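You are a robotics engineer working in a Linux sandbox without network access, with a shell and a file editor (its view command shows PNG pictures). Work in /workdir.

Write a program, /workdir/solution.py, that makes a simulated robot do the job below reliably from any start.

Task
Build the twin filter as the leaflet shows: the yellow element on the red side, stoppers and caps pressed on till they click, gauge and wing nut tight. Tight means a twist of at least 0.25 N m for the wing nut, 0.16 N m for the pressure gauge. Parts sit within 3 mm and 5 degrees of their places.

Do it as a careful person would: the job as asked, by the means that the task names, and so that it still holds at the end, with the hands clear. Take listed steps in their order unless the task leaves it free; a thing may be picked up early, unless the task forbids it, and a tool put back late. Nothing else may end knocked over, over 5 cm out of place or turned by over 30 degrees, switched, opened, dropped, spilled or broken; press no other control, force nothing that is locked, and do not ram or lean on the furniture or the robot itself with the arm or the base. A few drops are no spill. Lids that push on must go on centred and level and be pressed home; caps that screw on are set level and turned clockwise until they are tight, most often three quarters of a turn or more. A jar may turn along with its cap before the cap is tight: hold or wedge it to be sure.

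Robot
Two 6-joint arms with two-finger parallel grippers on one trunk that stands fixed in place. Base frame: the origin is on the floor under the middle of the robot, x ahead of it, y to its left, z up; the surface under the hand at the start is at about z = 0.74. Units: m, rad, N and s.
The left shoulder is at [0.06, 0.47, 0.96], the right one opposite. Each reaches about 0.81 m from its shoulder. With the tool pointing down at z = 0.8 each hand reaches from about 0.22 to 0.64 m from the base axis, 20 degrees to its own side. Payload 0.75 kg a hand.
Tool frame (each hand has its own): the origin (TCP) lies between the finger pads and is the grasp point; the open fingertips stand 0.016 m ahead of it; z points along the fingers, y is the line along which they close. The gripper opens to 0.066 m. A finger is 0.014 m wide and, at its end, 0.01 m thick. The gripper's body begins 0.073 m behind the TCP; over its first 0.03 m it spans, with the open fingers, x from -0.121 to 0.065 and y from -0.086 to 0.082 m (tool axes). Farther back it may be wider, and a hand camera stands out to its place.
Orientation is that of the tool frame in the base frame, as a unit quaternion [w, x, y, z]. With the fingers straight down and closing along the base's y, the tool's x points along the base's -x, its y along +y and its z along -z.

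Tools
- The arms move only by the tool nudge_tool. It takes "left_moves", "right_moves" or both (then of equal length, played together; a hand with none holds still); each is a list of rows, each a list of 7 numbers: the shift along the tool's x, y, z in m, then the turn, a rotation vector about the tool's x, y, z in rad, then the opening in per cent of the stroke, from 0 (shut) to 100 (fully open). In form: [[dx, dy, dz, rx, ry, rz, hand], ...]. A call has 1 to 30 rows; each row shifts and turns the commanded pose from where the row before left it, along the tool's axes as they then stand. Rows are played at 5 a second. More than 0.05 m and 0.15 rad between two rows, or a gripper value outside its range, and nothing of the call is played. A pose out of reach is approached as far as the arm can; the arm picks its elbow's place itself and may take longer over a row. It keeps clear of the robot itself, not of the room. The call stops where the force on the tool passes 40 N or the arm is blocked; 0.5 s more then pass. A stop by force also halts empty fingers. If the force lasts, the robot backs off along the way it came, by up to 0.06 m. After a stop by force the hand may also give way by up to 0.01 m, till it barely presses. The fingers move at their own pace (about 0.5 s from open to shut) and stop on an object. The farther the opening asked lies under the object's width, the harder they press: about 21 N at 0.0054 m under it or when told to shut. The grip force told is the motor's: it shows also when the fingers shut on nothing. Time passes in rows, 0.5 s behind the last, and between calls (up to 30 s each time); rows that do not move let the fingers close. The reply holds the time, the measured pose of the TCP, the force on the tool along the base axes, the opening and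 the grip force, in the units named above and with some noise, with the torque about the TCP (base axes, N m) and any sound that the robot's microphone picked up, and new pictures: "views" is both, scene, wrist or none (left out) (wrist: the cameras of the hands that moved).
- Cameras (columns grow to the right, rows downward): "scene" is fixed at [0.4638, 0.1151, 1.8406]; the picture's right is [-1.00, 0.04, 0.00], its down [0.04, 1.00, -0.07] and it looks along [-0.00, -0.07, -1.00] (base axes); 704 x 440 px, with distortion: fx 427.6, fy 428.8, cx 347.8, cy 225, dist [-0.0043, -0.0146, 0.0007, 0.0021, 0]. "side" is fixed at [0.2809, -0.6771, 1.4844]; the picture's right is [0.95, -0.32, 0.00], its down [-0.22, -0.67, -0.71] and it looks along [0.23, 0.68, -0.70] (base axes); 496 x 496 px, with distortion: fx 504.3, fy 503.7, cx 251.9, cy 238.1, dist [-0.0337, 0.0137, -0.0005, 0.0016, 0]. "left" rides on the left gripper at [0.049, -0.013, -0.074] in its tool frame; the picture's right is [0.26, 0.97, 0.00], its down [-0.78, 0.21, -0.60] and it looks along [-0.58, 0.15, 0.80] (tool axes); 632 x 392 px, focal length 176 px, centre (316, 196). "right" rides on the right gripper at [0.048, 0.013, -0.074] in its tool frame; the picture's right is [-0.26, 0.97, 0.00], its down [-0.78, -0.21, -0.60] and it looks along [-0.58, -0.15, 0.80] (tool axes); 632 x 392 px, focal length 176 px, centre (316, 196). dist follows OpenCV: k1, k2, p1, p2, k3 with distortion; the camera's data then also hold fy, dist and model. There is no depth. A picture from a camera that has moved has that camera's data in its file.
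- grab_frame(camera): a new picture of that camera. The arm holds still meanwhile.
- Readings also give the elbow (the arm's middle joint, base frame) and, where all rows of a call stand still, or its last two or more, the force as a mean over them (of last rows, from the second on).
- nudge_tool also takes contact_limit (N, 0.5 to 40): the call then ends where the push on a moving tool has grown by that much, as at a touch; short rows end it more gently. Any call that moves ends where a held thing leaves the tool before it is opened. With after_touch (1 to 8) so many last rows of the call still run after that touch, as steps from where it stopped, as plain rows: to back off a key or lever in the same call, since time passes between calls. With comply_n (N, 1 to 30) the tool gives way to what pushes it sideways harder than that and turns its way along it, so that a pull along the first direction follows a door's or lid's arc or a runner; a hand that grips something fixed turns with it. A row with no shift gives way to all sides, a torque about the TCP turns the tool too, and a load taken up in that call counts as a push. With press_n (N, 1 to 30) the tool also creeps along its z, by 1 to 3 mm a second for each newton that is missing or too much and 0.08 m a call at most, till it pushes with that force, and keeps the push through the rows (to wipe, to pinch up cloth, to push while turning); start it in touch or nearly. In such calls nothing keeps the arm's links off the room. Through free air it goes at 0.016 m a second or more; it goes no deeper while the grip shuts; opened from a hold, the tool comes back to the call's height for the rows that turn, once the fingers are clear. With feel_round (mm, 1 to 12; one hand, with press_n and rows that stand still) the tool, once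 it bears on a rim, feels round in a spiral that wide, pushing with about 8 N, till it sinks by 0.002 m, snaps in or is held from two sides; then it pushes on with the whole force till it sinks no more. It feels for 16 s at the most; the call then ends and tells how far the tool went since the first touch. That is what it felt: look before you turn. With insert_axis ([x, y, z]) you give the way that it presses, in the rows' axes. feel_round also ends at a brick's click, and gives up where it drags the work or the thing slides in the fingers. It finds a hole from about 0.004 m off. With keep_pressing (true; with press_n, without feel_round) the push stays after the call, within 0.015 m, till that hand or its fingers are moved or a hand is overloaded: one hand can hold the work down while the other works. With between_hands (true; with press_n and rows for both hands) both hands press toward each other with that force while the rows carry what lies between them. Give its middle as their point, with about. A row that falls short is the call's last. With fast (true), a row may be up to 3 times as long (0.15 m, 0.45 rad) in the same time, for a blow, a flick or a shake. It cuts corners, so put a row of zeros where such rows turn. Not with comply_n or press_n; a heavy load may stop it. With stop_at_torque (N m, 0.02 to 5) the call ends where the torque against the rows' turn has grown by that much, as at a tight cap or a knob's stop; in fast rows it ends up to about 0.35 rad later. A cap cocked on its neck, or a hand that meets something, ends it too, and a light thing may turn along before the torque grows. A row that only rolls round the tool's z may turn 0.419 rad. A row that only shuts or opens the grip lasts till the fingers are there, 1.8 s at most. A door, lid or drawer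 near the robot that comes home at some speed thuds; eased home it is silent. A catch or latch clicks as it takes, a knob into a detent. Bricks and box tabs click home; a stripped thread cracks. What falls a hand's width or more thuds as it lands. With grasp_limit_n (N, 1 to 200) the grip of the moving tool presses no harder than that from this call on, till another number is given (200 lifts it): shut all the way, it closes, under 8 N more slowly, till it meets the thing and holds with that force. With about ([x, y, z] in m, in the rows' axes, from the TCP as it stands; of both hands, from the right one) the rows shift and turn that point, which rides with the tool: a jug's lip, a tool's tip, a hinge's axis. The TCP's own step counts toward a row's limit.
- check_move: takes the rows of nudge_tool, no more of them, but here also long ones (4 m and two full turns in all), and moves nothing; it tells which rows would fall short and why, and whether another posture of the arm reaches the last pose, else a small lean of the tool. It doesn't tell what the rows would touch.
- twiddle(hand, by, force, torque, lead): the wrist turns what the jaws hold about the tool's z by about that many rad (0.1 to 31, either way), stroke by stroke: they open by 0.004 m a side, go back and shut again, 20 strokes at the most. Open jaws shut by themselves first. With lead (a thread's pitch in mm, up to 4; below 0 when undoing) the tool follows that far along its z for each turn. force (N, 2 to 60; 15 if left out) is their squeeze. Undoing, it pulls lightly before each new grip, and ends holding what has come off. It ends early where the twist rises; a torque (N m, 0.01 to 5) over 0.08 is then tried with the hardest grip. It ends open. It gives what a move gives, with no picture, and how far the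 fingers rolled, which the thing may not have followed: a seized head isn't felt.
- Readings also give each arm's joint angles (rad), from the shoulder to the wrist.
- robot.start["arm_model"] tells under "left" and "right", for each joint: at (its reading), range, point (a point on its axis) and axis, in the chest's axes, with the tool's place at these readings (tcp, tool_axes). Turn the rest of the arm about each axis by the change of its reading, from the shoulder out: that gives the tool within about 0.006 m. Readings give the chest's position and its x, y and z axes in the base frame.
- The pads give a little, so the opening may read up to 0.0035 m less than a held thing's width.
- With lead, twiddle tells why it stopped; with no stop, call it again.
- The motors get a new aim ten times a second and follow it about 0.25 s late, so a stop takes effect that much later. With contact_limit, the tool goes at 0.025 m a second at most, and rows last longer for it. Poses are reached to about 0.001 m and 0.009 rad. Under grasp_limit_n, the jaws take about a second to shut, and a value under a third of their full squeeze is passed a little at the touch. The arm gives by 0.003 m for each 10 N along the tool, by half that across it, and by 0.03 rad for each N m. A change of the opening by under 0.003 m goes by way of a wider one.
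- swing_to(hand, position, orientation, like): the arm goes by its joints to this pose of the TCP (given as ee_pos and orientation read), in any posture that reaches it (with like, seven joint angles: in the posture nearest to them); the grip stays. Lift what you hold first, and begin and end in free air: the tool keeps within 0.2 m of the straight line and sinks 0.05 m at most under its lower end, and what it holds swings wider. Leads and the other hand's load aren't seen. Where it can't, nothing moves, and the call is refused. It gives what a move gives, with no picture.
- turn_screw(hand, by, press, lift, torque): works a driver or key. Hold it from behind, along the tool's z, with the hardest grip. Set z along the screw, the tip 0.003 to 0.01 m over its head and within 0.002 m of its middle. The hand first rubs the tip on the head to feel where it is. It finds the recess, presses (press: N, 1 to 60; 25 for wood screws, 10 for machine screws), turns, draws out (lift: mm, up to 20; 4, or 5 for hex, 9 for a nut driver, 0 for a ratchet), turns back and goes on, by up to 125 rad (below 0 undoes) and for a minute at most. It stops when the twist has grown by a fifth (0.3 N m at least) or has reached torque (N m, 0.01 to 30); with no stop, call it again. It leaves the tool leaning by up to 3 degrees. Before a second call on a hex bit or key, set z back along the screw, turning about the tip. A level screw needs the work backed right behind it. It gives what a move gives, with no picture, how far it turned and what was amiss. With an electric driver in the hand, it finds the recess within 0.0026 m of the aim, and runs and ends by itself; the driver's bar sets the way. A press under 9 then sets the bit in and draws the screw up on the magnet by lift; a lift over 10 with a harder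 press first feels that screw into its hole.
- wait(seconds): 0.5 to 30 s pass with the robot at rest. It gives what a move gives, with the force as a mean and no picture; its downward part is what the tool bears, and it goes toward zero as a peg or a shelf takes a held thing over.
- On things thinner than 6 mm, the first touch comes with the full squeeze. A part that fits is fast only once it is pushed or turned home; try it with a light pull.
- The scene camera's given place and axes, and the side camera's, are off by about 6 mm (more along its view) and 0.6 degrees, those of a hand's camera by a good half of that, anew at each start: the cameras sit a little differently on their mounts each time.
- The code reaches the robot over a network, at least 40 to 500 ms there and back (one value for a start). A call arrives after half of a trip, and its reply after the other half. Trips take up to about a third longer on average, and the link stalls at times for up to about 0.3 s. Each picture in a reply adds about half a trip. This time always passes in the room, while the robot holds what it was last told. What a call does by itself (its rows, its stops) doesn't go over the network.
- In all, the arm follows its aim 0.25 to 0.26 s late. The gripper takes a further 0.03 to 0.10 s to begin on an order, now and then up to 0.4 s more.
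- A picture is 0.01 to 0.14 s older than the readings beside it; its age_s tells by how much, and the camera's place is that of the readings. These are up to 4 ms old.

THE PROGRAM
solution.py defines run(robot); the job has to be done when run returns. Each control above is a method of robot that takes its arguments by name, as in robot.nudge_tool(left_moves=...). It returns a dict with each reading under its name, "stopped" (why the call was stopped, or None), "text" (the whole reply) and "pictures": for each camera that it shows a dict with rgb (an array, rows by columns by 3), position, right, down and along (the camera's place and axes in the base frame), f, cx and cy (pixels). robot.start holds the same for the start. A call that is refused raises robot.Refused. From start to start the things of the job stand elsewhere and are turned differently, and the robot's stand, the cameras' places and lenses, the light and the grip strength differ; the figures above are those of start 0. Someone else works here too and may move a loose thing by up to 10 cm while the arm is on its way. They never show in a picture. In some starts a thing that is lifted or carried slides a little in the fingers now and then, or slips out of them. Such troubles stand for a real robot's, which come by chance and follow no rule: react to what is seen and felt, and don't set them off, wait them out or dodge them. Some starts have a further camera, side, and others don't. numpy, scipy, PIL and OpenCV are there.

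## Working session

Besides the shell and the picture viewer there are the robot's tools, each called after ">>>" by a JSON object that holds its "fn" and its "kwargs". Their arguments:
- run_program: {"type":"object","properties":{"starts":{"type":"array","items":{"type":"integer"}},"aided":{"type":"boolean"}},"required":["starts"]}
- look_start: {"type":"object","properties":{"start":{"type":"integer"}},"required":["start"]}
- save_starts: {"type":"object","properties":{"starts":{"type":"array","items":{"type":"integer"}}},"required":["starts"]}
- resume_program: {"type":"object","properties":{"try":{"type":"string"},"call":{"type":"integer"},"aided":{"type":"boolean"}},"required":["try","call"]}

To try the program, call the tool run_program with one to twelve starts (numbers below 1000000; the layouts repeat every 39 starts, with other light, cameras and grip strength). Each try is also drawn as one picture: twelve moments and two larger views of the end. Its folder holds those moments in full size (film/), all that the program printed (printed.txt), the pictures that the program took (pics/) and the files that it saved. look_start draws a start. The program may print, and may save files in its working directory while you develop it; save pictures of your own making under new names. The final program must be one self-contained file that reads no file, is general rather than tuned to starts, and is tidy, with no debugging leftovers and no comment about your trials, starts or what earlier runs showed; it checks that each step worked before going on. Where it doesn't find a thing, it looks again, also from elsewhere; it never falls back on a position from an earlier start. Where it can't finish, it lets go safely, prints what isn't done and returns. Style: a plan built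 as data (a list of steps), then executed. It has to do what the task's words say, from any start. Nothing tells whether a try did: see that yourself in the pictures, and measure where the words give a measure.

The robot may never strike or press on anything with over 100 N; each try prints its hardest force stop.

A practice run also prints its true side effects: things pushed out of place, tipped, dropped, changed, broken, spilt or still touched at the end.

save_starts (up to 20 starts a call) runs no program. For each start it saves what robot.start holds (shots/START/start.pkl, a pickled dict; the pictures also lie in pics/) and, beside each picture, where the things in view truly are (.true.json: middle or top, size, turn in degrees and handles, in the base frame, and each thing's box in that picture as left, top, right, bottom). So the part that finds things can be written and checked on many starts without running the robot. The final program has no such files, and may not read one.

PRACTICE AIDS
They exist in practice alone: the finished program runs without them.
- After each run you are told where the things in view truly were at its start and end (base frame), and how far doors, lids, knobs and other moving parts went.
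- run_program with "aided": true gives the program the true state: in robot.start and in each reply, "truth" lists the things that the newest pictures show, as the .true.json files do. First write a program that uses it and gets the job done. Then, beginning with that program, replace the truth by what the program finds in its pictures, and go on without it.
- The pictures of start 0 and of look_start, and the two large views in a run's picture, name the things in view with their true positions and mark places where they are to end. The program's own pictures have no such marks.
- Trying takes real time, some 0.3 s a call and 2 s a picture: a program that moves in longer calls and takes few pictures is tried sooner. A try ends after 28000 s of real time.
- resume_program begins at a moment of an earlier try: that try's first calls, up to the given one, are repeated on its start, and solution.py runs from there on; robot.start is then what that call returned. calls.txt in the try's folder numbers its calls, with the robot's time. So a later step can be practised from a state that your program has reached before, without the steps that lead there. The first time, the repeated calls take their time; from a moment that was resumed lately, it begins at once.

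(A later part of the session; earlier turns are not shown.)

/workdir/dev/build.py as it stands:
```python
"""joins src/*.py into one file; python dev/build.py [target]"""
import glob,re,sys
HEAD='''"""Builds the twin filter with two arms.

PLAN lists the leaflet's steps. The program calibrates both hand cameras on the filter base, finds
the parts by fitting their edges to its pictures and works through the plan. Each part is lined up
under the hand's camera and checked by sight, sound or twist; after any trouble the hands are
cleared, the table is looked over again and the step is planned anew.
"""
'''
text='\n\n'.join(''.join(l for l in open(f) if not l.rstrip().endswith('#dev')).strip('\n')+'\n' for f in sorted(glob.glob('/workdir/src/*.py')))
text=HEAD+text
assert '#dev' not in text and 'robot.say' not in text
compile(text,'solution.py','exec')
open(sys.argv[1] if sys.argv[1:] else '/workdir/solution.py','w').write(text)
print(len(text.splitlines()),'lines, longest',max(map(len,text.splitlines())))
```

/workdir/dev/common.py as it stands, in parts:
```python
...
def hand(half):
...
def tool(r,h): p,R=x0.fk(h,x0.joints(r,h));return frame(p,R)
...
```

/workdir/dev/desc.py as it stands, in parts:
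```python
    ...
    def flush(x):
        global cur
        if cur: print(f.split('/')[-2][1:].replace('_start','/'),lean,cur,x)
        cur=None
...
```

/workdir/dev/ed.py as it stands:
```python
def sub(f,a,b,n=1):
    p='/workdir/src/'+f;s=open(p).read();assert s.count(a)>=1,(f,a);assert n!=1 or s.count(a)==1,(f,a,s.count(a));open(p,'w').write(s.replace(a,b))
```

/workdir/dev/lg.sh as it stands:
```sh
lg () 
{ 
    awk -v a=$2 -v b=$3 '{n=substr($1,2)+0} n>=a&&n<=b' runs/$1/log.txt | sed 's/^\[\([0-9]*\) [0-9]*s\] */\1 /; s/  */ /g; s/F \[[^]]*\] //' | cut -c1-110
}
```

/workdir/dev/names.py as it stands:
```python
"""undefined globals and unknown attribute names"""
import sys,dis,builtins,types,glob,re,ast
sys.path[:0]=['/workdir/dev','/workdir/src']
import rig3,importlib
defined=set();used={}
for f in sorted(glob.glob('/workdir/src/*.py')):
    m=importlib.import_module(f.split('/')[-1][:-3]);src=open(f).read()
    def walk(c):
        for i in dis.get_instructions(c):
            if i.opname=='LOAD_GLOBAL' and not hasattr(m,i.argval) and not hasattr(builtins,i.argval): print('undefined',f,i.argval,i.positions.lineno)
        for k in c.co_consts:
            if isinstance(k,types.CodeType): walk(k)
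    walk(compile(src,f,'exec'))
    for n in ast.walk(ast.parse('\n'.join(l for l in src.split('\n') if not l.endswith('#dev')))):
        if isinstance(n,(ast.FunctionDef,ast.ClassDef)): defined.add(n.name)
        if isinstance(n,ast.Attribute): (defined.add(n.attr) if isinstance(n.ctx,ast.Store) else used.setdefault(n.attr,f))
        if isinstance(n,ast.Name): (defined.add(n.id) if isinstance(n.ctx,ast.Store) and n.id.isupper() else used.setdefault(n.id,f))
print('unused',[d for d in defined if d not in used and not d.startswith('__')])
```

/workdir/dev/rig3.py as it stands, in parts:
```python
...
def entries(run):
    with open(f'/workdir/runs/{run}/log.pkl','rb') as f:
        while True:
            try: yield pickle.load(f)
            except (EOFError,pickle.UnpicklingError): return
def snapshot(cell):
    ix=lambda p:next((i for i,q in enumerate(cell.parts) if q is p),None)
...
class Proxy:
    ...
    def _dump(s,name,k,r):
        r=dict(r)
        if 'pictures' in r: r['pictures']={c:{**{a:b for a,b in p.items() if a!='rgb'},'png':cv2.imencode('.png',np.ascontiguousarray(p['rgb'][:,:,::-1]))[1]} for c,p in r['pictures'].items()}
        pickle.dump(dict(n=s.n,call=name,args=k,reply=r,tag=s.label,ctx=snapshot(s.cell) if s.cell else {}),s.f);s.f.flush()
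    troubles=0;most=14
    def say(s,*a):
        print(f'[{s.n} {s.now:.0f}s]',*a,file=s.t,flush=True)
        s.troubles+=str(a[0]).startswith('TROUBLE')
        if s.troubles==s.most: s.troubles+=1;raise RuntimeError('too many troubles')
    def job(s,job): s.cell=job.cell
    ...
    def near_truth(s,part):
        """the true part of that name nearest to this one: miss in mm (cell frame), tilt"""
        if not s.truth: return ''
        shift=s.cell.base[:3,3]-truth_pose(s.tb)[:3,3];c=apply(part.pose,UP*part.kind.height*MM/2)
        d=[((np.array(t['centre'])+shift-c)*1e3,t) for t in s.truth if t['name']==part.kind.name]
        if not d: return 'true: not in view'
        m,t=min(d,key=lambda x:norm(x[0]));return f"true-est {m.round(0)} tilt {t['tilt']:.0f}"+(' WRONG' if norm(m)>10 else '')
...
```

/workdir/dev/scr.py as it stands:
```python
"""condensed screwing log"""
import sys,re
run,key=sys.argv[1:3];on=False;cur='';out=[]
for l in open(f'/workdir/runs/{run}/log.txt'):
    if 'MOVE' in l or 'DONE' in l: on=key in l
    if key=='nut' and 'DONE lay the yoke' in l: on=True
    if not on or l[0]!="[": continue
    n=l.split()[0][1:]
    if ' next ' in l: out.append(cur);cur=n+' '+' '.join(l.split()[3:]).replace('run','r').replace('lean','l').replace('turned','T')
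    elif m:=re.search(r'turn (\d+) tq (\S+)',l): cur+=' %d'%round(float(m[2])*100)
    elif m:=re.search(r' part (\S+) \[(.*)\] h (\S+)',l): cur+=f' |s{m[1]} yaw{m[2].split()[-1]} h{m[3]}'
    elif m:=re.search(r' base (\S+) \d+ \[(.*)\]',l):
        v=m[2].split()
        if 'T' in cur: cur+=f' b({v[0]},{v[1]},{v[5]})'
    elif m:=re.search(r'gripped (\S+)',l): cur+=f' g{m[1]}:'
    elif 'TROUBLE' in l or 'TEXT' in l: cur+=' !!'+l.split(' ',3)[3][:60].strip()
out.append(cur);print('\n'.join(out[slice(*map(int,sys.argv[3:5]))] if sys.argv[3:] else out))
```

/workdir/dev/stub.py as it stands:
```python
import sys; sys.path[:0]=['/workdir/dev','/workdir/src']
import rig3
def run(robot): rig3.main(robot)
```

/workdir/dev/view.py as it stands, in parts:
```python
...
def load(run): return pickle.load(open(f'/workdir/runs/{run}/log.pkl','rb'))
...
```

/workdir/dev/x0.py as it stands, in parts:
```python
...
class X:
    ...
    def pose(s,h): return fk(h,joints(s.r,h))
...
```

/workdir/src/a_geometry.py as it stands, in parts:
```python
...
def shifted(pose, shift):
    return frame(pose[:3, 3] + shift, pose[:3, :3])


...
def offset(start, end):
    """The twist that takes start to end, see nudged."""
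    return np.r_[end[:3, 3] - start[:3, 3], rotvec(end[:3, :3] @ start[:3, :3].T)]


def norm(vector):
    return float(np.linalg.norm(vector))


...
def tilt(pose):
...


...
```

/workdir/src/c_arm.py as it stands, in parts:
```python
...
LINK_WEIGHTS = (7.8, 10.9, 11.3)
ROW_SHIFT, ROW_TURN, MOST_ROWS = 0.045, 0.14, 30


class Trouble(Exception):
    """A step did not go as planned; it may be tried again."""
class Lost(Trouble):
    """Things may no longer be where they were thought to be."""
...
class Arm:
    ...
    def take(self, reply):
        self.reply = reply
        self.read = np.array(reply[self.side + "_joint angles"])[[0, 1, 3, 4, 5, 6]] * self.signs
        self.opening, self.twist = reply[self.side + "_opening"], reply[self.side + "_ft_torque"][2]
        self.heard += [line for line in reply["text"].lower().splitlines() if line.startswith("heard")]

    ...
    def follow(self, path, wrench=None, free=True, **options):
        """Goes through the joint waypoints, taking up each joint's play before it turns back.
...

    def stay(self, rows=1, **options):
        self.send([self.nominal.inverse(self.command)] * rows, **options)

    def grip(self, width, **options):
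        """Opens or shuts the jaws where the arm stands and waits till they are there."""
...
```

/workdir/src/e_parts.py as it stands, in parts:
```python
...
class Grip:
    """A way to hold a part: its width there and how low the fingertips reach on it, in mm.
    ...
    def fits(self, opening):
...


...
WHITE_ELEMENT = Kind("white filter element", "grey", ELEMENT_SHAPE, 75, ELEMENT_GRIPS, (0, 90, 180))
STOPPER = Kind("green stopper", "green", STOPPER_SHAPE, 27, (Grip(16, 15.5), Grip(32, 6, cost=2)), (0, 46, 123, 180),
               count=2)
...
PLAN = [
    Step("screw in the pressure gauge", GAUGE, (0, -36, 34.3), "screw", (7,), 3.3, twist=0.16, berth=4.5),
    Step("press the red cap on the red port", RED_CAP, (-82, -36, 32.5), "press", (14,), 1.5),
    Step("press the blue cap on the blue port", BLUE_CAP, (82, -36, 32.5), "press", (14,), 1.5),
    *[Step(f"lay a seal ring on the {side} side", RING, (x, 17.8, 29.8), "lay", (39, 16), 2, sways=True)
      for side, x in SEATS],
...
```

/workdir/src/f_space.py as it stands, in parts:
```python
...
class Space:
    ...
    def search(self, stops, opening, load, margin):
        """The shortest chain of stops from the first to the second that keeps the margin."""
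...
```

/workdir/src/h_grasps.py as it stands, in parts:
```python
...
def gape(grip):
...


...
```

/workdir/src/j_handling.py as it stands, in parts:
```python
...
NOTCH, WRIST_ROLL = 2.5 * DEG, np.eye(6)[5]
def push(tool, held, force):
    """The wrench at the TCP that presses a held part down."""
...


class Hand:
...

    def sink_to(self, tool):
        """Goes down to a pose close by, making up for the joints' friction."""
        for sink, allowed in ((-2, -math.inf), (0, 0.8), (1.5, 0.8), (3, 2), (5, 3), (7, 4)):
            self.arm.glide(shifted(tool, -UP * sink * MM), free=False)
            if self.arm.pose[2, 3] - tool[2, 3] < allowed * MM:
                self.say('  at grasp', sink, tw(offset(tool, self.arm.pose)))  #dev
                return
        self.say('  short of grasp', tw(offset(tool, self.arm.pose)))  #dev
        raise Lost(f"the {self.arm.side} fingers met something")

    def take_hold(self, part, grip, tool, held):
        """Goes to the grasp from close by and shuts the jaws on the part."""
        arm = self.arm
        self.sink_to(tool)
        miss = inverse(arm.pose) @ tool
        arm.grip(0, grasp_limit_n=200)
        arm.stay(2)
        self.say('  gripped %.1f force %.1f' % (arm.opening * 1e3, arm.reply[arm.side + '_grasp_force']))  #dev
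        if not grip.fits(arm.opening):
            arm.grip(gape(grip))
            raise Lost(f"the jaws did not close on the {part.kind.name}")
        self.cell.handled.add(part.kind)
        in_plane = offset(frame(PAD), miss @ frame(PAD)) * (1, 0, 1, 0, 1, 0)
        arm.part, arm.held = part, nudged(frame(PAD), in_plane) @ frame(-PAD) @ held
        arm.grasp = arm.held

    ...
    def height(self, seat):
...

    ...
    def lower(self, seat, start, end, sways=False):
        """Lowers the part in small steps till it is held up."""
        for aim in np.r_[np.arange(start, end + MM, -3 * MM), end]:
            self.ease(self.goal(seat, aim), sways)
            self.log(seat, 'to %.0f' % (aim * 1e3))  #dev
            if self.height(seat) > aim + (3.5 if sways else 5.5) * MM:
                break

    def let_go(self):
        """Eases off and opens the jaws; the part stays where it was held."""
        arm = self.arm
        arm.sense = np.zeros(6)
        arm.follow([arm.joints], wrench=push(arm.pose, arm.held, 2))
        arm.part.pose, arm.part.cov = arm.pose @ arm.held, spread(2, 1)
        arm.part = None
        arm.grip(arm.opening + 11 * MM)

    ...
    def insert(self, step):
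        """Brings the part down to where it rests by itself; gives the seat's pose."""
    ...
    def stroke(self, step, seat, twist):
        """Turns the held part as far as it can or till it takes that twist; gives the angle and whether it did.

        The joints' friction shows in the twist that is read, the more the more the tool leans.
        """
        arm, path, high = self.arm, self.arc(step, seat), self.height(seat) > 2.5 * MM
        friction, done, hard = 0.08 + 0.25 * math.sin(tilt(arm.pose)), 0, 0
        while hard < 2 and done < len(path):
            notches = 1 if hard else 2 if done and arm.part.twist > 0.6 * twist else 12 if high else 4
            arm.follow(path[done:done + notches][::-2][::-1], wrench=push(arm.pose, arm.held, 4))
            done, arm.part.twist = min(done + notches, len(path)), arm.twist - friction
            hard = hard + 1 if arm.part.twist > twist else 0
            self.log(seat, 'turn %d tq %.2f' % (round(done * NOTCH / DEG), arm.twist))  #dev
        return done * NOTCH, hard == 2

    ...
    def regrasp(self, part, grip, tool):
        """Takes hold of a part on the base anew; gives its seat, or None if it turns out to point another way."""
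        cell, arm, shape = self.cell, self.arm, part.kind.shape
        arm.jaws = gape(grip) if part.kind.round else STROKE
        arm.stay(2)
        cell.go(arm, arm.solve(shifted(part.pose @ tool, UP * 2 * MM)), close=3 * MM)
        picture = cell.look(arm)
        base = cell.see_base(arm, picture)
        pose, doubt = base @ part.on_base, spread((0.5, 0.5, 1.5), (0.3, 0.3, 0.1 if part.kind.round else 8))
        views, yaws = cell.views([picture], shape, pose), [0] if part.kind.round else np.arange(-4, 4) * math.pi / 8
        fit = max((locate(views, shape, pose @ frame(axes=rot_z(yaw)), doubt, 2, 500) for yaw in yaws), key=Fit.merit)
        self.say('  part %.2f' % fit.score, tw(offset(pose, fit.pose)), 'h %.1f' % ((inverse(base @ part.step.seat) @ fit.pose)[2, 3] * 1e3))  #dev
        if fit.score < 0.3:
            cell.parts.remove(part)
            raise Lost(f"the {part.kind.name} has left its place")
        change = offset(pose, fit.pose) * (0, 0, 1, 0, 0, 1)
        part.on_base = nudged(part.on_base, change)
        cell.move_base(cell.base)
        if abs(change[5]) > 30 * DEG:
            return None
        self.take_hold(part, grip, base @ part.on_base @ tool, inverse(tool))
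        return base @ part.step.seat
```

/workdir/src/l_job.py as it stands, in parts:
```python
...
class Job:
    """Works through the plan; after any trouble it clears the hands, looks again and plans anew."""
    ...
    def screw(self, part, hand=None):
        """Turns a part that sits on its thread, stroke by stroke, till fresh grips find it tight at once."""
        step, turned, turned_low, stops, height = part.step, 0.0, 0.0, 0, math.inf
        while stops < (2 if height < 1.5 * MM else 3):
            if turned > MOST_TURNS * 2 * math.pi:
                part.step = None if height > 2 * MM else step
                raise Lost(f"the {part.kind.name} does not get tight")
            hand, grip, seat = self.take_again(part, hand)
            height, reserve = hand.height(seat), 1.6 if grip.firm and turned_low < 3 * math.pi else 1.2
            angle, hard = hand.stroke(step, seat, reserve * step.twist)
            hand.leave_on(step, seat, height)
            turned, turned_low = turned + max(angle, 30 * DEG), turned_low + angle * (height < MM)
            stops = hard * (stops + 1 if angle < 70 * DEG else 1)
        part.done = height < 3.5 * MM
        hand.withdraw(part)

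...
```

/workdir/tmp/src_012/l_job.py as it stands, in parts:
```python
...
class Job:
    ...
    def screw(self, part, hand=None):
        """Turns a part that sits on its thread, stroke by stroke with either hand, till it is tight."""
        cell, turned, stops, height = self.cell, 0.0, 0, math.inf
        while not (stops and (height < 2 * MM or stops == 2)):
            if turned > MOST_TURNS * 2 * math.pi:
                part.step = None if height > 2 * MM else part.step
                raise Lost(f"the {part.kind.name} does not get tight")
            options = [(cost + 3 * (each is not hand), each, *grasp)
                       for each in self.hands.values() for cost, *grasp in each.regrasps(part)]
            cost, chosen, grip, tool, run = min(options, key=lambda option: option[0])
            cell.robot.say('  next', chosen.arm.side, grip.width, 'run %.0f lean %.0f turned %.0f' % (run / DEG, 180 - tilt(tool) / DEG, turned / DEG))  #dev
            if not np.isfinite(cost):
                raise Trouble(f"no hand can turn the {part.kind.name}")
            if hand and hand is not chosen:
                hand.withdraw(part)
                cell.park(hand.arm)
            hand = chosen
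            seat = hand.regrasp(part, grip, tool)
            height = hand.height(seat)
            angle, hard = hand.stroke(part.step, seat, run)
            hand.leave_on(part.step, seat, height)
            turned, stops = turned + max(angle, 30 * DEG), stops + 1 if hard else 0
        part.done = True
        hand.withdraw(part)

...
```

```bash
cd /workdir && source dev/lg.sh; lg 016_start63 460 545 | grep -v "base 0\|sight\|grasp" | awk '/ to /{printf "%s:%s%s%s ",$3,$4,$5,$6; f=1; next} {if(f)print ""; f=0; print}' | cut -c1-200; lg 016_start63 705 722 | grep -v "base 0\|sight"; lg 016_start46 545 555;  lg 016_start46 566 612 | grep -v "found\|base 0\|weak" | head -40
```

```text
460 held 0.65 215 False [ 1.2 -0.2 -0.2 -0.1 -0.2 0.1] op 52.3
460 hover [ 0.3 0.2 21.2] tilt 0.2 op 52.3 
462 held 0.63 215 False [ 1.2 -0.3 -0.2 -0.1 -0.2 0.1] op 52.3
462 hover [-0.1 1.4 17.6] tilt 0.3 op 52.3 
464 held 0.65 215 False [ 1.2 -0.3 -0.2 -0.2 -0.2 0.1] op 52.3
464 hover [ 2.2 0.2 18.5] tilt 0.3 op 52.3 
466 held 0.65 215 False [ 1.2 -0.2 -0.2 -0.1 -0.1 0.1] op 52.3
466 hover [-0.5 -0.3 22.3] tilt 0.1 op 52.3 
16:[-2.62.114.3] 13:[-0.7-0.912.7] 10:[0.6-0.9 7:[0.2-0.2 4:[0.5-0.8 
472 held 0.59 197 SLID [ 3.1 -0.3 -0.1 0.6 24.2 -1.2] op 51.8
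472 seen [0.1 0.2 7.3] tilt 24.1 op 51.8 
472 STUCK
475 held 0.49 150 False [-3.2 0.4 -1. -0.1 -1. 0.2] op 51.8
475 hover [ 0.8 -1.2 20.3] tilt 23.1 op 51.8 
475 DRAW OUT
478 held 0.72 200 SLID [-8.2 -0.4 9.7 0.1 -1.7 -0.1] op 51.8
478 hover [-11.6 -2.5 50.3] tilt 0.8 op 51.8 
480 held 0.73 202 False [-0.3 -0.1 0.5 0.1 -0.1 -0.2] op 51.8
480 hover [-0. -1.5 44.3] tilt 0.1 op 51.8 
482 held 0.73 203 False [-0.3 -0. 0.5 0.1 -0.1 -0.1] op 51.8
482 hover [ 0.1 -1.1 44.5] tilt 0.4 op 51.8 
484 held 0.73 202 False [-0.3 -0.1 0.4 0.1 -0.1 -0.2] op 51.8
484 hover [ 0.4 0.1 40.3] tilt 0.2 op 51.8 
39:[-0.80.837.7] 36:[-0.90.237.8] 33:[-0.90.534.9] 30:[-0.90.631.3] 27:[-0.91.28. 24:[-0.50.723.7] 22:[-0.20.323.7] 
492 held 0.62 159 False [-0.1 0.1 0.8 -0.1 0.5 0.1] op 51.8
492 hover [-0.3 -0.2 23. ] tilt 0.7 op 51.8 
494 held 0.61 200 False [-0.1 0. 0.7 -0.2 0.3 0.4] op 51.8
494 hover [-0.8 -1. 22.2] tilt 0.5 op 51.8 
496 held 0.61 198 False [-0.1 -0. 0.6 -0.1 0.2 0.3] op 51.8
496 hover [ 0.2 -0.1 20.3] tilt 0.4 op 51.8 
16:[-0.3-1.818.6] 13:[-0.3-1.916.5] 
499 held 0.62 199 False [-0.1 -0.1 0.7 -0. 0.2 0.2] op 51.8
499 seen [-0.3 -1.4 16. ] tilt 0.7 op 51.8 
499 STUCK
501 held 0.62 199 False [-0.1 -0.1 0.5 0. 0. -0. ] op 51.8
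501 hover [-1.6 2.1 20. ] tilt 0.3 op 51.8 
503 held 0.60 199 False [-0. -0.1 0.5 -0. 0.1 0.1] op 51.8
503 hover [-0.4 0.7 21.3] tilt 0.1 op 51.8 
505 held 0.60 199 False [-0. -0.1 0.5 -0. 0.1 0.2] op 51.8
505 hover [-1. 0.4 20.1] tilt 0.2 op 51.8 
507 held 0.61 199 False [-0. -0.1 0.6 -0. 0.2 0.1] op 51.8
507 hover [-1.1 0.3 20.2] tilt 0.2 op 51.8 
509 held 0.60 197 False [-0. -0.1 0.5 -0.1 0.1 0.3] op 51.8
509 hover [ 0.4 -0.5 20. ] tilt 0.4 op 51.8 
16:[-0.80.216.4] 13:[-1.7-0.116.3] 10:[-2.1-1.916.2] 
513 held 0.60 196 False [ 0.2 -0.2 0.1 -0. -0.2 0.2] op 51.8
513 seen [-2. -1.6 16.7] tilt 0.9 op 51.8 
513 STUCK
515 held 0.61 195 False [ 0.3 -0.2 -0.2 0.1 -0.2 0. ] op 51.8
515 hover [ 1.1 1.6 21.1] tilt 0.1 op 51.8 
517 held 0.60 193 False [ 0.2 -0.2 -0. 0.1 -0.2 -0.1] op 51.8
517 hover [-1.8 1.9 20.4] tilt 0.3 op 51.8 
519 held 0.59 196 False [ 0.2 -0.1 0. -0. -0.2 0.2] op 51.8
519 hover [-1.6 0.1 24.1] tilt 0.6 op 51.8 
521 held 0.59 193 False [ 0.2 -0.2 0. 0.1 -0.2 -0. ] op 51.8
521 hover [-0.9 0.8 21.3] tilt 0.1 op 51.8 
523 held 0.61 193 False [ 0.2 -0.2 -0. 0.1 -0.2 -0.1] op 51.8
523 hover [-1. 0.6 21.1] tilt 0.0 op 51.8 
525 held 0.59 191 False [ 0.1 -0.2 0. 0.1 -0.3 -0.1] op 51.8
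525 hover [-1. 0.9 19.5] tilt 0.2 op 51.8 
527 held 0.59 190 False [ 0.2 -0.2 -0.1 0.1 -0.3 -0. ] op 51.8
527 hover [-0.5 1.3 18.5] tilt 0.0 op 51.8 
16:[0.41. 13:[-0.4-0.616. 10:[-1.8-0.914.5] 
531 held 0.52 201 False [ 3.7 -0.5 2.3 0.3 2.1 -0.3] op 51.8
531 seen [-2.3 -0.9 10.3] tilt 2.1 op 51.8 
531 STUCK
533 held 0.49 197 SLID [ 3.8 -1.5 5.6 1.4 8.8 -0.2] op 51.8
533 hover [-5.2 1.4 12. ] tilt 9.4 op 51.8 
533 DRAW OUT
534 TROUBLE the seal ring does not go on
5:[-0.51.73.8] 2:[-0.81.11.9] -1:[-0.5-0.-1.3] -4:[-1.6-1.1-3.5] 
705 upended 0.69 153 merits 4.7 4.7
705 grasp 0 lean -20 az 3 cost 1.4
707 upended 0.66 132 merits 4.4 3.9
707 grasp 0 lean -20 az 3 cost 1.2
712 at grasp 1.5 [ 0.4 0.1 -0.9 -0. -0.1 -0.1]
714 gripped 14.2 force 33.1
716 held 0.73 119 SLID [ 8.9 -0.7 2.1 0.7 17.2 0.2] op 14.2
716 TROUBLE the green stopper cannot be fitted as it is held
721 to 5 [0.6 1.9 6.4] tilt 0.5 op 14.2 
722 to 2 [0.3 1.2 2.1] tilt 0.4 op 14.2 
547 at grasp 0 [-1.1 0.8 -0. 0.1 0.4 -0.3]
549 gripped 14.4 force 33.0
551 held 0.72 99 SLID [ 4.7 0.6 1.3 -0.6 15.8 -0.3] op 14.4
551 TROUBLE the green stopper cannot be fitted as it is held
566 sight 0.67 154 sur 1 False [ 0.6 -0.1 0.6 0.2 0.1 -0. ]
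566 upended 0.56 153 merits 4.5 3.1
566 grasp 0 lean 20 az 2 cost 1.1
568 sight 0.69 146 sur 1 False [-0.3 -0. -0.6 0.1 0. -0. ]
568 upended 0.46 151 merits 4.7 1.8
568 grasp 0 lean 20 az 2 cost 1.1
573 at grasp 0 [-1.2 0.1 -1.7 0.2 0.3 -0. ]
575 gripped 14.4 force 32.7
577 held 0.64 100 False [ 0.6 0.4 0.2 0.2 0. -0.1] op 14.4
579 held 0.63 100 False [ 0.5 0.5 0.4 0.1 0.1 -0. ] op 14.4
579 onto 0.73 124 [ 0.1 -0.1 -0.3 0.6 0.6 -0. ]
579 hover [ 1.2 1.7 24.6] tilt 1.4 op 14.4 
581 held 0.61 100 False [ 0.5 0.5 0.4 0.1 0.1 -0.1] op 14.4
581 onto 0.70 106 [-0. -0.2 -0.8 0.5 0.6 -0. ]
581 hover [ 0. -0.5 16.6] tilt 0.1 op 14.4 
582 to 10 [-0.6 0.6 8.3] tilt 0.3 op 14.4 
583 to 7 [-1.4 -0.6 3.9] tilt 0.5 op 14.4 
584 to 4 [-1.3 0.5 2.6] tilt 0.1 op 14.4 
585 TEXT ['heard: snap']
585 to 1 [-0.9 0. 0.3] tilt 0.3 op 14.4 
586 to -3 [0.3 0.9 1.3] tilt 0.3 op 14.4 
587 F 6 [-1.2 -1.5 0.7] tilt 0.5 op 14.4 
590 DONE press a stopper into the yellow element None
592 MOVE press a stopper into the white element | left green stopper cost 2.3 cpu 73
592 grasp 0 lean -40 az 12 cost 2.3
595 sight 0.64 158 sur 0 False [-0.1 0.2 0. -0.3 -0.1 0. ]
595 upended 0.63 151 merits 4.2 3.9
595 grasp 0 lean -40 az 12 cost 2.3
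597 sight 0.65 130 sur 1 False [ 0.1 -0.7 0.6 -0. 0. -0. ]
597 upended 0.60 125 merits 4.0 3.2
597 grasp 0 lean -40 az 12 cost 2.3
601 at grasp 1.5 [-0.2 0.7 -1.8 -0.2 0. -0.2]
603 gripped 0.4 force 26.0
604 TROUBLE the jaws did not close on the green stopper
```

```bash
cd /workdir && source dev/lg.sh; grep "found green" runs/016_start46/log.txt | cut -c1-100; lg 016_start46 604 640 | grep -v "found\|base 0" | head -20; n=$(grep -m1 "does not sit" runs/016_start68/log.txt | sed 's/^\[\([0-9]*\).*/\1/'); lg 016_start68 $((n-22)) $((n+32)) | grep -v "base 0"|cut -c1-100;  grep "weak\|seems" runs/016_start63/log.txt | head -5; grep "found pol\|skip pol" runs/016_start76/log.txt
```

```text
[59 179s]   found green stopper 1.18 [363. 172. 764.] tilt 5 
[59 179s]   found green stopper 1.07 [511. 211. 754.] tilt 1 
[625 1177s]   found green stopper 1.00 [503. 454. 754.] tilt 46 
604 TROUBLE the jaws did not close on the green stopper
625 weak green stopper 0.09 433/254 None 
625 STOCK missing []
625 MOVE press a stopper into the white element | left green stopper cost 1.8 cpu 83
625 grasp 0 lean 50 az 12 cost 1.8
627 sight 0.56 168 sur 1 False [-0. 0.3 0.3 -0.7 0.1 -0.1]
627 upended 0.43 165 merits 3.3 1.4
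627 grasp 0 lean 50 az 12 cost 1.8
629 sight 0.49 166 sur 0 False [-0.1 -0.1 -0.1 0.3 -0. -0.2]
629 upended 0.35 166 merits 2.5 0.6
629 grasp 0 lean 50 az 12 cost 1.8
634 at grasp 0 [-1.1 1.1 -0. -0.1 0.4 -0. ]
636 gripped 14.7 force 33.5
638 held 0.49 146 False [ 0.1 -0.1 0.4 0. -0. -0. ] op 14.7
640 held 0.68 145 False [-0.3 -0.2 1.5 0.8 -1.5 -1. ] op 14.7
640 onto 0.69 121 [ 0.1 0.1 0.2 -0.1 -0.4 0. ]
640 hover [-2.1 4.5 23.8] tilt 1.8 op 14.7 
630 held 0.66 87 False [ 0.1 -0.1 0.9 -0. 0.1 -0. ] op 31.9
630 hover [-1.3 2. 34.7] tilt 1.3 op 31.9 
632 held 0.65 87 False [ 0.1 -0.6 0.9 0.3 0.1 0.2] op 31.9
632 hover [-1.6 0.4 26.5] tilt 0.8 op 31.9 
634 held 0.65 87 False [-0.5 -0.4 0.5 0.2 -0.4 0.1] op 31.9
634 hover [-0.6 -1.4 21.4] tilt 0.8 op 31.9 
636 held 0.65 88 False [-0.3 0. 0.6 -0.1 -0.2 -0.1] op 31.9
636 hover [ 1.5 -0.3 27.9] tilt 0.5 op 31.9 
638 held 0.64 88 False [-0.5 0.1 0.8 -0.1 -0.3 -0.1] op 31.9
638 hover [ 0.5 0.2 25.9] tilt 0.2 op 31.9 
639 to 22 [-0.8 -0.4 20.4] tilt 0.1 op 31.9 
640 to 20 [ 0.8 -0.3 19.4] tilt 0.1 op 31.9 
641 to 16 [-0. -0.7 14.6] tilt 0.0 op 31.9 
642 to 14 [-0.7 -0.1 12.4] tilt 0.1 op 31.9 
643 to 11 [-0.1 0.1 10.4] tilt 0.1 op 31.9 
644 to 8 [-0.3 0.1 7.2] tilt 0.1 op 31.9 
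645 to 5 [-0.2 -0. 4.4] tilt 0.2 op 31.9 
646 to 2 [-0.1 0.3 2.1] tilt 0.2 op 31.9 
647 to -1 [0.5 0.6 1.5] tilt 0.4 op 31.9 
648 to -4 [1. 1. 2.2] tilt 0.5 op 31.9 
652 inspect 0.27 135 False [ 0.1 -0.1 0.9 0.1 0.1 -0. ]
652 TROUBLE the white filter element does not sit in its place
672 STOCK missing []
672 MOVE set the white element on the blue side | right white filter element cost 0.6 cpu 87
672 grasp 0 lean 0 az 19 cost 0.6
674 sight 0.71 167 sur 1 False [ 0.3 0.4 1. 0.2 -0.7 -0. ]
674 grasp 0 lean 0 az 19 cost 0.7
676 sight 0.68 165 sur 1 False [-0.5 -0.5 -0.7 -0.1 -0. -0. ]
676 grasp 0 lean 0 az 19 cost 0.6
680 DONE set the white element on the blue side None
683 MOVE press a stopper into the yellow element | left green stopper cost 0.7 cpu 90
683 grasp 0 lean 0 az 22 cost 0.7
[334 650s]   weak tube lid 0.02 157/326 None 
[334 650s] TROUBLE the tube lid seems to have moved
[353 706s]   weak tube lid 0.01 826/326 None 
[59 186s]   found polished tube 0.96 [ 486. -390.  797.] tilt 0 
[59 186s]   found polished tube 0.86 [ 547. -145.  797.] tilt 0 
[739 1516s]   skip polished tube 0.76 [ 553. -140.  796.] tilt 0 
[803 1669s]   found polished tube 0.79 [ 523. -185.  764.] tilt 90 
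```

```bash
cd /workdir && python - <<'E'
import sys; sys.path.insert(0,'dev')
from ed import sub
sub('e_parts.py','Grip(16, 15.5)','Grip(16, 17.5)')
sub('j_handling.py','''        arm.grip(0, grasp_limit_n=200)
        arm.stay(2)
        self.say('  gripped %.1f force %.1f' % (arm.opening * 1e3, arm.reply[arm.side + '_grasp_force']))  #dev
        if not grip.fits(arm.opening):
            arm.grip(gape(grip))
            raise Lost(f"the jaws did not close on the {part.kind.name}")
''','''        try:
            arm.grip(0, grasp_limit_n=200)
            arm.stay(2)
            self.say('  gripped %.1f force %.1f' % (arm.opening * 1e3, arm.reply[arm.side + '_grasp_force']))  #dev
            if not grip.fits(arm.opening):
                raise Lost(f"the jaws did not close on the {part.kind.name}")
        except Trouble:
            arm.grip(gape(grip))
            raise
''')
sub('j_handling.py','abs(change[5]) > 30 * DEG','abs(change[5]) > 15 * DEG')
sub('j_handling.py','''        """Turns the held part as far as it can or till it takes that twist; gives the angle and whether it did.

        The joints' friction shows in the twist that is read, the more the more the tool leans.
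        """
''','''        """Turns the held part as far as it can or till it takes that twist; gives the angle and whether it did.

        The joints' friction shows in the twist that is read, the more the more the tool leans. The stroke
        also ends where the jaws slip off their grip.
        """
''')
sub('j_handling.py','''        friction, done, hard = 0.08 + 0.25 * math.sin(tilt(arm.pose)), 0, 0
        while hard < 2 and done < len(path):
''','''        friction, width, done, hard = 0.08 + 0.25 * math.sin(tilt(arm.pose)), arm.opening, 0, 0
        while hard < 2 and done < len(path) and arm.opening > width - 4 * MM:
''')
sub('j_handling.py','''            done, arm.part.twist = min(done + notches, len(path)), arm.twist - friction
''','''            slipped = arm.opening < width - 4 * MM
            done, arm.part.twist = min(done + notches, len(path)), arm.twist - friction
''') if 0 else None
sub('l_job.py','''            height, reserve = hand.height(seat), 1.6 if grip.firm and turned_low < 3 * math.pi else 1.2
''','''            height = hand.height(seat)
            reserve = (1.6 if turned_low < 3 * math.pi else 1.2) if grip.firm else (1.2 if stops else 0.8)
''')
p='dev/rig3.py';s=open(p).read()
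s=s.replace('''    with open(f'/workdir/runs/{run}/log.pkl','rb') as f:
        while True:
            try: yield pickle.load(f)
            except (EOFError,pickle.UnpicklingError): return
''','''    import glob
    for name in sorted(glob.glob(f'/workdir/runs/{run}/log*.pkl')):
      with open(name,'rb') as f:
        while True:
            try: yield pickle.load(f)
            except (EOFError,pickle.UnpicklingError): break
''').replace("s.f);s.f.flush()","s.f);s.f.flush()\n        if s.f.tell()>33e6: s.f=open('log%05d.pkl'%s.n,'wb')")
open(p,'w').write(s)
E
sed -n '/def stroke/,/return done/p' src/j_handling.py
cat > dev/probe6.py <<'E'
"""lying nut pick probe"""
import rig3,os
from rig3 import *
import l_job
STEP=PLAN[-1]
glide0=Arm.glide
def glide(arm,goal,**k):
    try: glide0(arm,goal,**k)
    finally: arm.robot.say('     G',tw(offset(goal,arm.pose))[:3],'F',np.round(arm.reply[arm.side+'_contact_force']),'lag',(arm.lag()*1e3).round(),'z %.1f'%(arm.pose[2,3]*1e3))
def fit(job,hand,step):
    job.cycles+=1;P=job.cell.robot;P.say('PICKED',P.near_truth(hand.arm.part));raise Trouble('probe')
def main(robot):
    Job.cycles=0;Job.fit=fit;Job.left_to_do=lambda job:[STEP] if job.cycles<1 else [];Arm.glide=glide;l_job.MOST_MOVES=2
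    rig3.main(robot)
E
cat > solution.py <<'E'
import sys; sys.path[:0]=['/workdir/dev','/workdir/src']
import probe6
def run(robot): probe6.main(robot)
E
```

```text
    def stroke(self, step, seat, twist):
        """Turns the held part as far as it can or till it takes that twist; gives the angle and whether it did.

        The joints' friction shows in the twist that is read, the more the more the tool leans. The stroke
        also ends where the jaws slip off their grip.
        """
        arm, path, high = self.arm, self.arc(step, seat), self.height(seat) > 2.5 * MM
        friction, width, done, hard = 0.08 + 0.25 * math.sin(tilt(arm.pose)), arm.opening, 0, 0
        while hard < 2 and done < len(path) and arm.opening > width - 4 * MM:
            notches = 1 if hard else 2 if done and arm.part.twist > 0.6 * twist else 12 if high else 4
            arm.follow(path[done:done + notches][::-2][::-1], wrench=push(arm.pose, arm.held, 4))
            done, arm.part.twist = min(done + notches, len(path)), arm.twist - friction
            hard = hard + 1 if arm.part.twist > twist else 0
            self.log(seat, 'turn %d tq %.2f' % (round(done * NOTCH / DEG), arm.twist))  #dev
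        return done * NOTCH, hard == 2
```

>>> {"fn": "run_program", "kwargs": {"starts": [68], "aided": true}}

```text
start 68: the program ran to its end; ended at 258 s after 82 calls; force stops 0; side effects: none; picture: runs/017_start68/film.png
truly, at the start (base frame, m): filter base middle [0.398, 0.015, 0.832], turned -89.0 degrees; seal ring middle [0.575, 0.318, 0.742], turned -31.0 degrees; yellow filter element middle [0.594, 0.166, 0.777], turned 46.0 degrees; polished tube middle [0.56, 0.084, 0.797], turned -113.0 degrees; tube lid middle [0.533, -0.177, 0.755], turned -68.0 degrees; seal ring middle [0.348, 0.385, 0.742], turned -139.0 degrees; white filter element middle [0.499, 0.239, 0.777], turned -47.0 degrees; polished tube middle [0.528, -0.039, 0.797], turned -152.0 degrees; tube lid middle [0.537, -0.387, 0.755], turned 10.0 degrees; blue yoke middle [0.389, -0.358, 0.755], turned -78.0 degrees; green stopper middle [0.524, 0.173, 0.753], turned 150.0 degrees; red port cap middle [0.612, -0.017, 0.749], turned -108.0 degrees; green stopper middle [0.279, -0.046, 0.753], turned -106.0 degrees; blue port cap middle [0.617, -0.221, 0.749], turned 139.0 degrees; wing nut middle [0.312, -0.405, 0.749], turned 171.0 degrees; pressure gauge middle [0.516, -0.271, 0.757], turned -71.0 degrees
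truly, at the end (base frame, m): filter base middle [0.398, 0.015, 0.832], turned -89.0 degrees; seal ring middle [0.575, 0.318, 0.742], turned -31.0 degrees; yellow filter element middle [0.594, 0.166, 0.777], turned 46.0 degrees; polished tube middle [0.56, 0.084, 0.797], turned -113.0 degrees; tube lid middle [0.533, -0.177, 0.755], turned -68.0 degrees; seal ring middle [0.348, 0.385, 0.742], turned -139.0 degrees; white filter element middle [0.499, 0.239, 0.777], turned -47.0 degrees; polished tube middle [0.528, -0.039, 0.797], turned -152.0 degrees; tube lid middle [0.537, -0.387, 0.755], turned 10.0 degrees; blue yoke middle [0.389, -0.358, 0.755], turned -78.0 degrees; green stopper middle [0.524, 0.173, 0.753], turned 150.0 degrees; red port cap middle [0.612, -0.017, 0.749], turned -108.0 degrees; green stopper middle [0.279, -0.046, 0.753], turned -106.0 degrees; blue port cap middle [0.617, -0.221, 0.749], turned 139.0 degrees; wing nut middle [0.443, -0.556, 0.749], turned -145.0 degrees; pressure gauge middle [0.516, -0.271, 0.757], turned -71.0 degrees
Trying again: probe.
The twin filter is built.
```

```bash
cd /workdir && grep -A60 "MOVE" runs/017_start68/log.txt | cut -c1-150; grep "found wing" runs/017_start68/log.txt; sed -n '/def locate/q;p' /dev/null; python - <<'E'
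import sys; sys.path[:0]=['/workdir/dev','/workdir/src']
from rig3 import *
# read force in free rest, against distance from the shoulder
rows=[]
for run in ['011_start%d'%i for i in range(8)]+['017_start68']:
    for e in entries(run):
        r=e['reply']
        if e['call']=='nudge_tool':
            s='left' if 'left_moves' in e['args'] else 'right'
            p=np.array(r[s+'_ee_pos']);
            if p[2]<.86 and r[s+'_opening']>.02: rows.append((norm(p[:2]-(.06,.47*(1 if s=='left' else -1))),norm(r[s+'_contact_force'])))
R=np.array(rows)
for a in np.arange(.15,.7,.05):
    m=(R[:,0]>a)&(R[:,0]<a+.05)
    if m.any(): print('%.2f'%a,m.sum(),np.percentile(R[m,1],[50,90,100]).round())
E
```

```text
[55 180s] MOVE screw on the wing nut | right wing nut cost 4.7  cpu 45
[55 180s]   grasp 0 lean 50 az 1 cost 4.7
[57 212s]   sight 0.66 146 sur 9 False [ 0.3 -0.   0.2  1.   1.2 -2.4]
[57 212s]   grasp 0 lean 50 az 1 cost 5.1
[59 216s]   sight 0.63 146 sur 3 False [ 0.2 -0.3  0.   0.5  0.9 -0.7]
[59 216s]   grasp 0 lean 70 az 1 cost 6.6
[61 220s]      G [ 0.3 -0.3 -0.8] F [-5.  0.  3.] lag [-1. -1.  0.  2.  1.  2.] z 774.9
[62 222s]      G [ 0.2 -0.   1. ] F [-4. -0.  6.] lag [-1.  4.  0.  6. -2. -4.] z 760.9
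[63 223s]      G [0.5 0.1 2.6] F [-7. -2. 16.] lag [-1. 10. -0.  9. -5. -6.] z 760.4
[64 224s]      G [ 0.9 -0.1  4.2] F [-8. -4. 20.] lag [  1.  16.  -0.  10.  -9. -11.] z 760.5
[65 226s]      G [ 1.1 -0.   5.3] F [-13.  -5.  27.] lag [  3.  20.  -1.   9. -14. -10.] z 760.2
[66 227s]      G [ 1.9 -0.3  7.2] F [-13.  -8.  33.] lag [  3.  28.  -1.  14. -15. -18.] z 760.0
[66 227s]   at grasp 5 [ 1.9 -0.3  2.2  0.1 -0.5 -0.1]
[68 230s]   gripped 46.8 force 28.1
[70 233s]   held 0.76 126 False [ 1.1 -0.5 -0.3  0.7 -0.2 -1.4] op 46.9
[70 233s] PICKED true-est [ 5.  0. 29.] tilt 90 WRONG
[70 233s] TROUBLE probe
[74 243s]      G [ 0.9 -0.1  0.2] F [-5.  1.  3.] lag [-1.  1. -0.  1.  2. -7.] z 770.0
[75 244s]      G [ 0.6  0.1 -0.1] F [-5.  2.  2.] lag [-2.  1. -2.  1.  6. -2.] z 764.7
[75 244s]     to 5 [0.6 4.8 0.3] tilt 0.3 F [-5.  2.  2.] op 46.9 
[76 245s]      G [ 1.3 -0.1  0.7] F [-2.  1.  3.] lag [-2.  3. -1.  2.  6. -2.] z 762.5
[76 245s]     to 2 [1.1 2.5 0.9] tilt 0.4 F [-2.  1.  3.] op 46.9 
[77 247s]      G [ 1.1 -0.1  1. ] F [-4.  2.  4.] lag [-3.  3.  0.  4.  3. -5.] z 759.8
[77 247s]     to -1 [ 0.8 -0.2  0.8] tilt 0.4 F [-4.  2.  4.] op 46.9 
[78 248s]      G [ 1.5 -0.8  3.4] F [-5.  1.  8.] lag [-0.  9. -1.  2.  2. -4.] z 759.2
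[78 248s]     to -4 [ 0.9 -0.8  1.7] tilt 0.5 F [-5.  1.  8.] op 46.8 
[82 258s] END cpu 47 rss 402
[55 180s]   found wing nut 0.79 [ 313. -404.  749.] tilt 90 true-est [ 1. -0. -0.] tilt 90
0.20 12 [ 6. 11. 12.]
0.25 41 [ 6. 22. 37.]
0.35 25 [10. 14. 16.]
0.40 254 [10. 15. 17.]
0.45 340 [10. 15. 25.]
0.50 432 [12. 18. 22.]
0.55 597 [10. 17. 23.]
0.60 269 [14. 18. 23.]
```

```bash
cd /workdir && python - <<'E'
import sys; sys.path.insert(0,'dev')
from ed import sub
sub('c_arm.py','''        self.heard += [line''','''        self.strained = norm(reply[self.side + "_contact_force"]) > STRAIN
        self.heard += [line''')
sub('c_arm.py','''ROW_SHIFT, ROW_TURN, MOST_ROWS = 0.045, 0.14, 30
''','''ROW_SHIFT, ROW_TURN, MOST_ROWS = 0.045, 0.14, 30
STRAIN = 26.0
''')
sub('c_arm.py','''    def stay(self, rows=1, **options):
''','''    def relax(self, wrench):
        """Takes the strain off the joints where they stand, but for that wrench."""
        self.sense = np.zeros(6)
        self.follow([self.joints], wrench=wrench)

    def stay(self, rows=1, **options):
''')
sub('j_handling.py','''        arm.sense = np.zeros(6)
        arm.follow([arm.joints], wrench=push(arm.pose, arm.held, 2))
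''','''        arm.relax(push(arm.pose, arm.held, 2))
''')
p='/workdir/src/j_handling.py';s=open(p).read()
a=s.index('    def sink_to(self');b=s.index('    def take_hold(self')
s=s[:a]+'''    def sink_to(self, tool):
        """Goes down to a pose close by, making up for the joints' friction; the fingertips may touch down early."""
        arm = self.arm
        for sink, allowed in ((-2, -math.inf), (0, 0.8), (1.5, 0.8), (3, 2), (5, 3), (7, 4)):
            arm.glide(shifted(tool, -UP * sink * MM), free=False)
            short = (arm.pose[2, 3] - tool[2, 3]) / MM
            if short < allowed or (arm.strained and sink >= 0):
                break
        self.say('  at grasp', sink, tw(offset(tool, arm.pose)), 'STRAINED' * arm.strained)  #dev
        if arm.strained or sink > 3:
            arm.relax(np.zeros(6))
        if short > 4:
            raise Lost(f"the {arm.side} fingers met something")

'''+s[b:]
open(p,'w').write(s)
sub('j_handling.py','''            if self.height(seat) > aim + (3.5 if sways else 5.5) * MM:
''','''            if self.height(seat) > aim + (3.5 if sways else 5.5) * MM or (self.arm.strained and self.height(seat) > aim + 2 * MM):
''')
sub('j_handling.py','''            if self.height(seat) > aim + (3.5 if sways else 5.5) * MM or (self.arm.strained and self.height(seat) > aim + 2 * MM):
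''','''            if self.height(seat) > aim + (2 if self.arm.strained else 3.5 if sways else 5.5) * MM:
''')
sub('j_handling.py','''        The joints' friction shows in the twist that is read, the more the more the tool leans. The stroke
        also ends where the jaws slip off their grip.
''','''        The joints' friction shows in the twist that is read, the more the more the tool leans. Where
        the jaws slip off their grip, the stroke ends too.
''')
sub('j_handling.py','''        while hard < 2 and done < len(path) and arm.opening > width - 4 * MM:
''','''        while hard < 2 and done < len(path):
''')
sub('j_handling.py','''            done, arm.part.twist = min(done + notches, len(path)), arm.twist - friction
            hard = hard + 1 if arm.part.twist > twist else 0
            self.log(seat, 'turn %d tq %.2f' % (round(done * NOTCH / DEG), arm.twist))  #dev
''','''            done = min(done + notches, len(path))
            self.log(seat, 'turn %d tq %.2f' % (round(done * NOTCH / DEG), arm.twist))  #dev
            if arm.opening < width - 4 * MM:
                break
            arm.part.twist = arm.twist - friction
            hard = hard + 1 if arm.part.twist > twist else 0
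''')
E
for r in runs/016_*; do echo $r $(grep -o "F \[[^]]*\]" $r/log.txt | python -c "
import sys,numpy as np
F=np.array([np.linalg.norm(np.array(l[3:-2].split(),float)) for l in sys.stdin]);print(len(F),(F>26).sum(),F.max().round())"); done
python - <<'E'
import glob,re,numpy as np
for f in sorted(glob.glob('/workdir/runs/016_*/log.txt')):
    for l in open(f):
        m=re.search(r' (to \S+|hover) \[(.*?)\].*F \[(.*?)\]',l)
        if m and np.linalg.norm(np.array(m[3].split(),float))>26: print(f[18:25],l.strip()[:100])
E
```

```text
runs/016_start44 442 0 24.0
runs/016_start46 458 0 23.0
runs/016_start47 466 1 28.0
runs/016_start48 453 0 25.0
runs/016_start55 458 1 27.0
runs/016_start63 495 0 21.0
runs/016_start68 342 0 24.0
runs/016_start76 511 0 19.0
```

```bash
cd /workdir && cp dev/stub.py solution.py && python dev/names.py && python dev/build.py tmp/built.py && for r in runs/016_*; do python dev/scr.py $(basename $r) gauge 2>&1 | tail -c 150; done
```

```text
unused []
2428 lines, longest 129
 h0.0 g38.3: 15 21 24 32
285 right 40 cost -12.4 l 20 |s0.83 yaw0. h-0.1 g38.4: 88 52
296 right 40 cost -12.3 l 20 |s0.81 yaw-0. h-0.1 g38.1: 103 110
ight 40 cost -12.8 l 20 |s0.85 yaw-0. h0.3 g38.4: 9 11 10 15 12 7 13 13 11 22 22 46 78
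253 right 40 cost -12.8 l 20 |s0.82 yaw-0. h-0.0 g38.1: 102 76
19 13 18 16 3 8 9 10 24 84
222 right 40 cost -13.2 l 20 |s0.80 yaw0. h0.2 g38.2: 33 71 76
234 right 40 cost -13.2 l 20 |s0.80 yaw0. h0.2 g38.8: 72 77
21 22 20 22 17 26 38 42 56
242 right 40 cost -12.7 l 20 |s0.81 yaw-0. h-0.1 g38.3: 85 98
253 right 40 cost -12.6 l 20 |s0.80 yaw0. h-0.1 g38.4: 58 73
229 right 40 cost -13.6 l 20 |s0.80 yaw-0. h0.1 g38.6: 6 12 22 43 39 47 42 50 61
248 right 40 cost -13.3 l 20 |s0.78 yaw0. h0.0 g38.3: 42 50 38 57 74
16 18 17 13 14
232 right 40 cost -4.6 l 30 |s0.82 yaw-0. h-0.2 g38.4: 20 25 37 50 50
248 right 40 cost -15.0 l 30 |s0.78 yaw-0. h-0.3 g38.5: 46 75 82
 19 20 14 14 18
265 right 40 cost -2.3 l 30 |s0.78 yaw0. h0.1 g38.1: 9 12 30 38 42 72 79
282 right 40 cost -11.9 l 20 |s0.79 yaw0. h-0.1 g38.5: 72 79
1 21 23 30 34 41 39 86
249 right 40 cost -12.6 l 20 |s0.81 yaw0. h0.1 g38.3: 38 44 50
261 right 40 cost -12.5 l 20 |s0.82 yaw0. h-0.3 g38.6: 37 44 61
```

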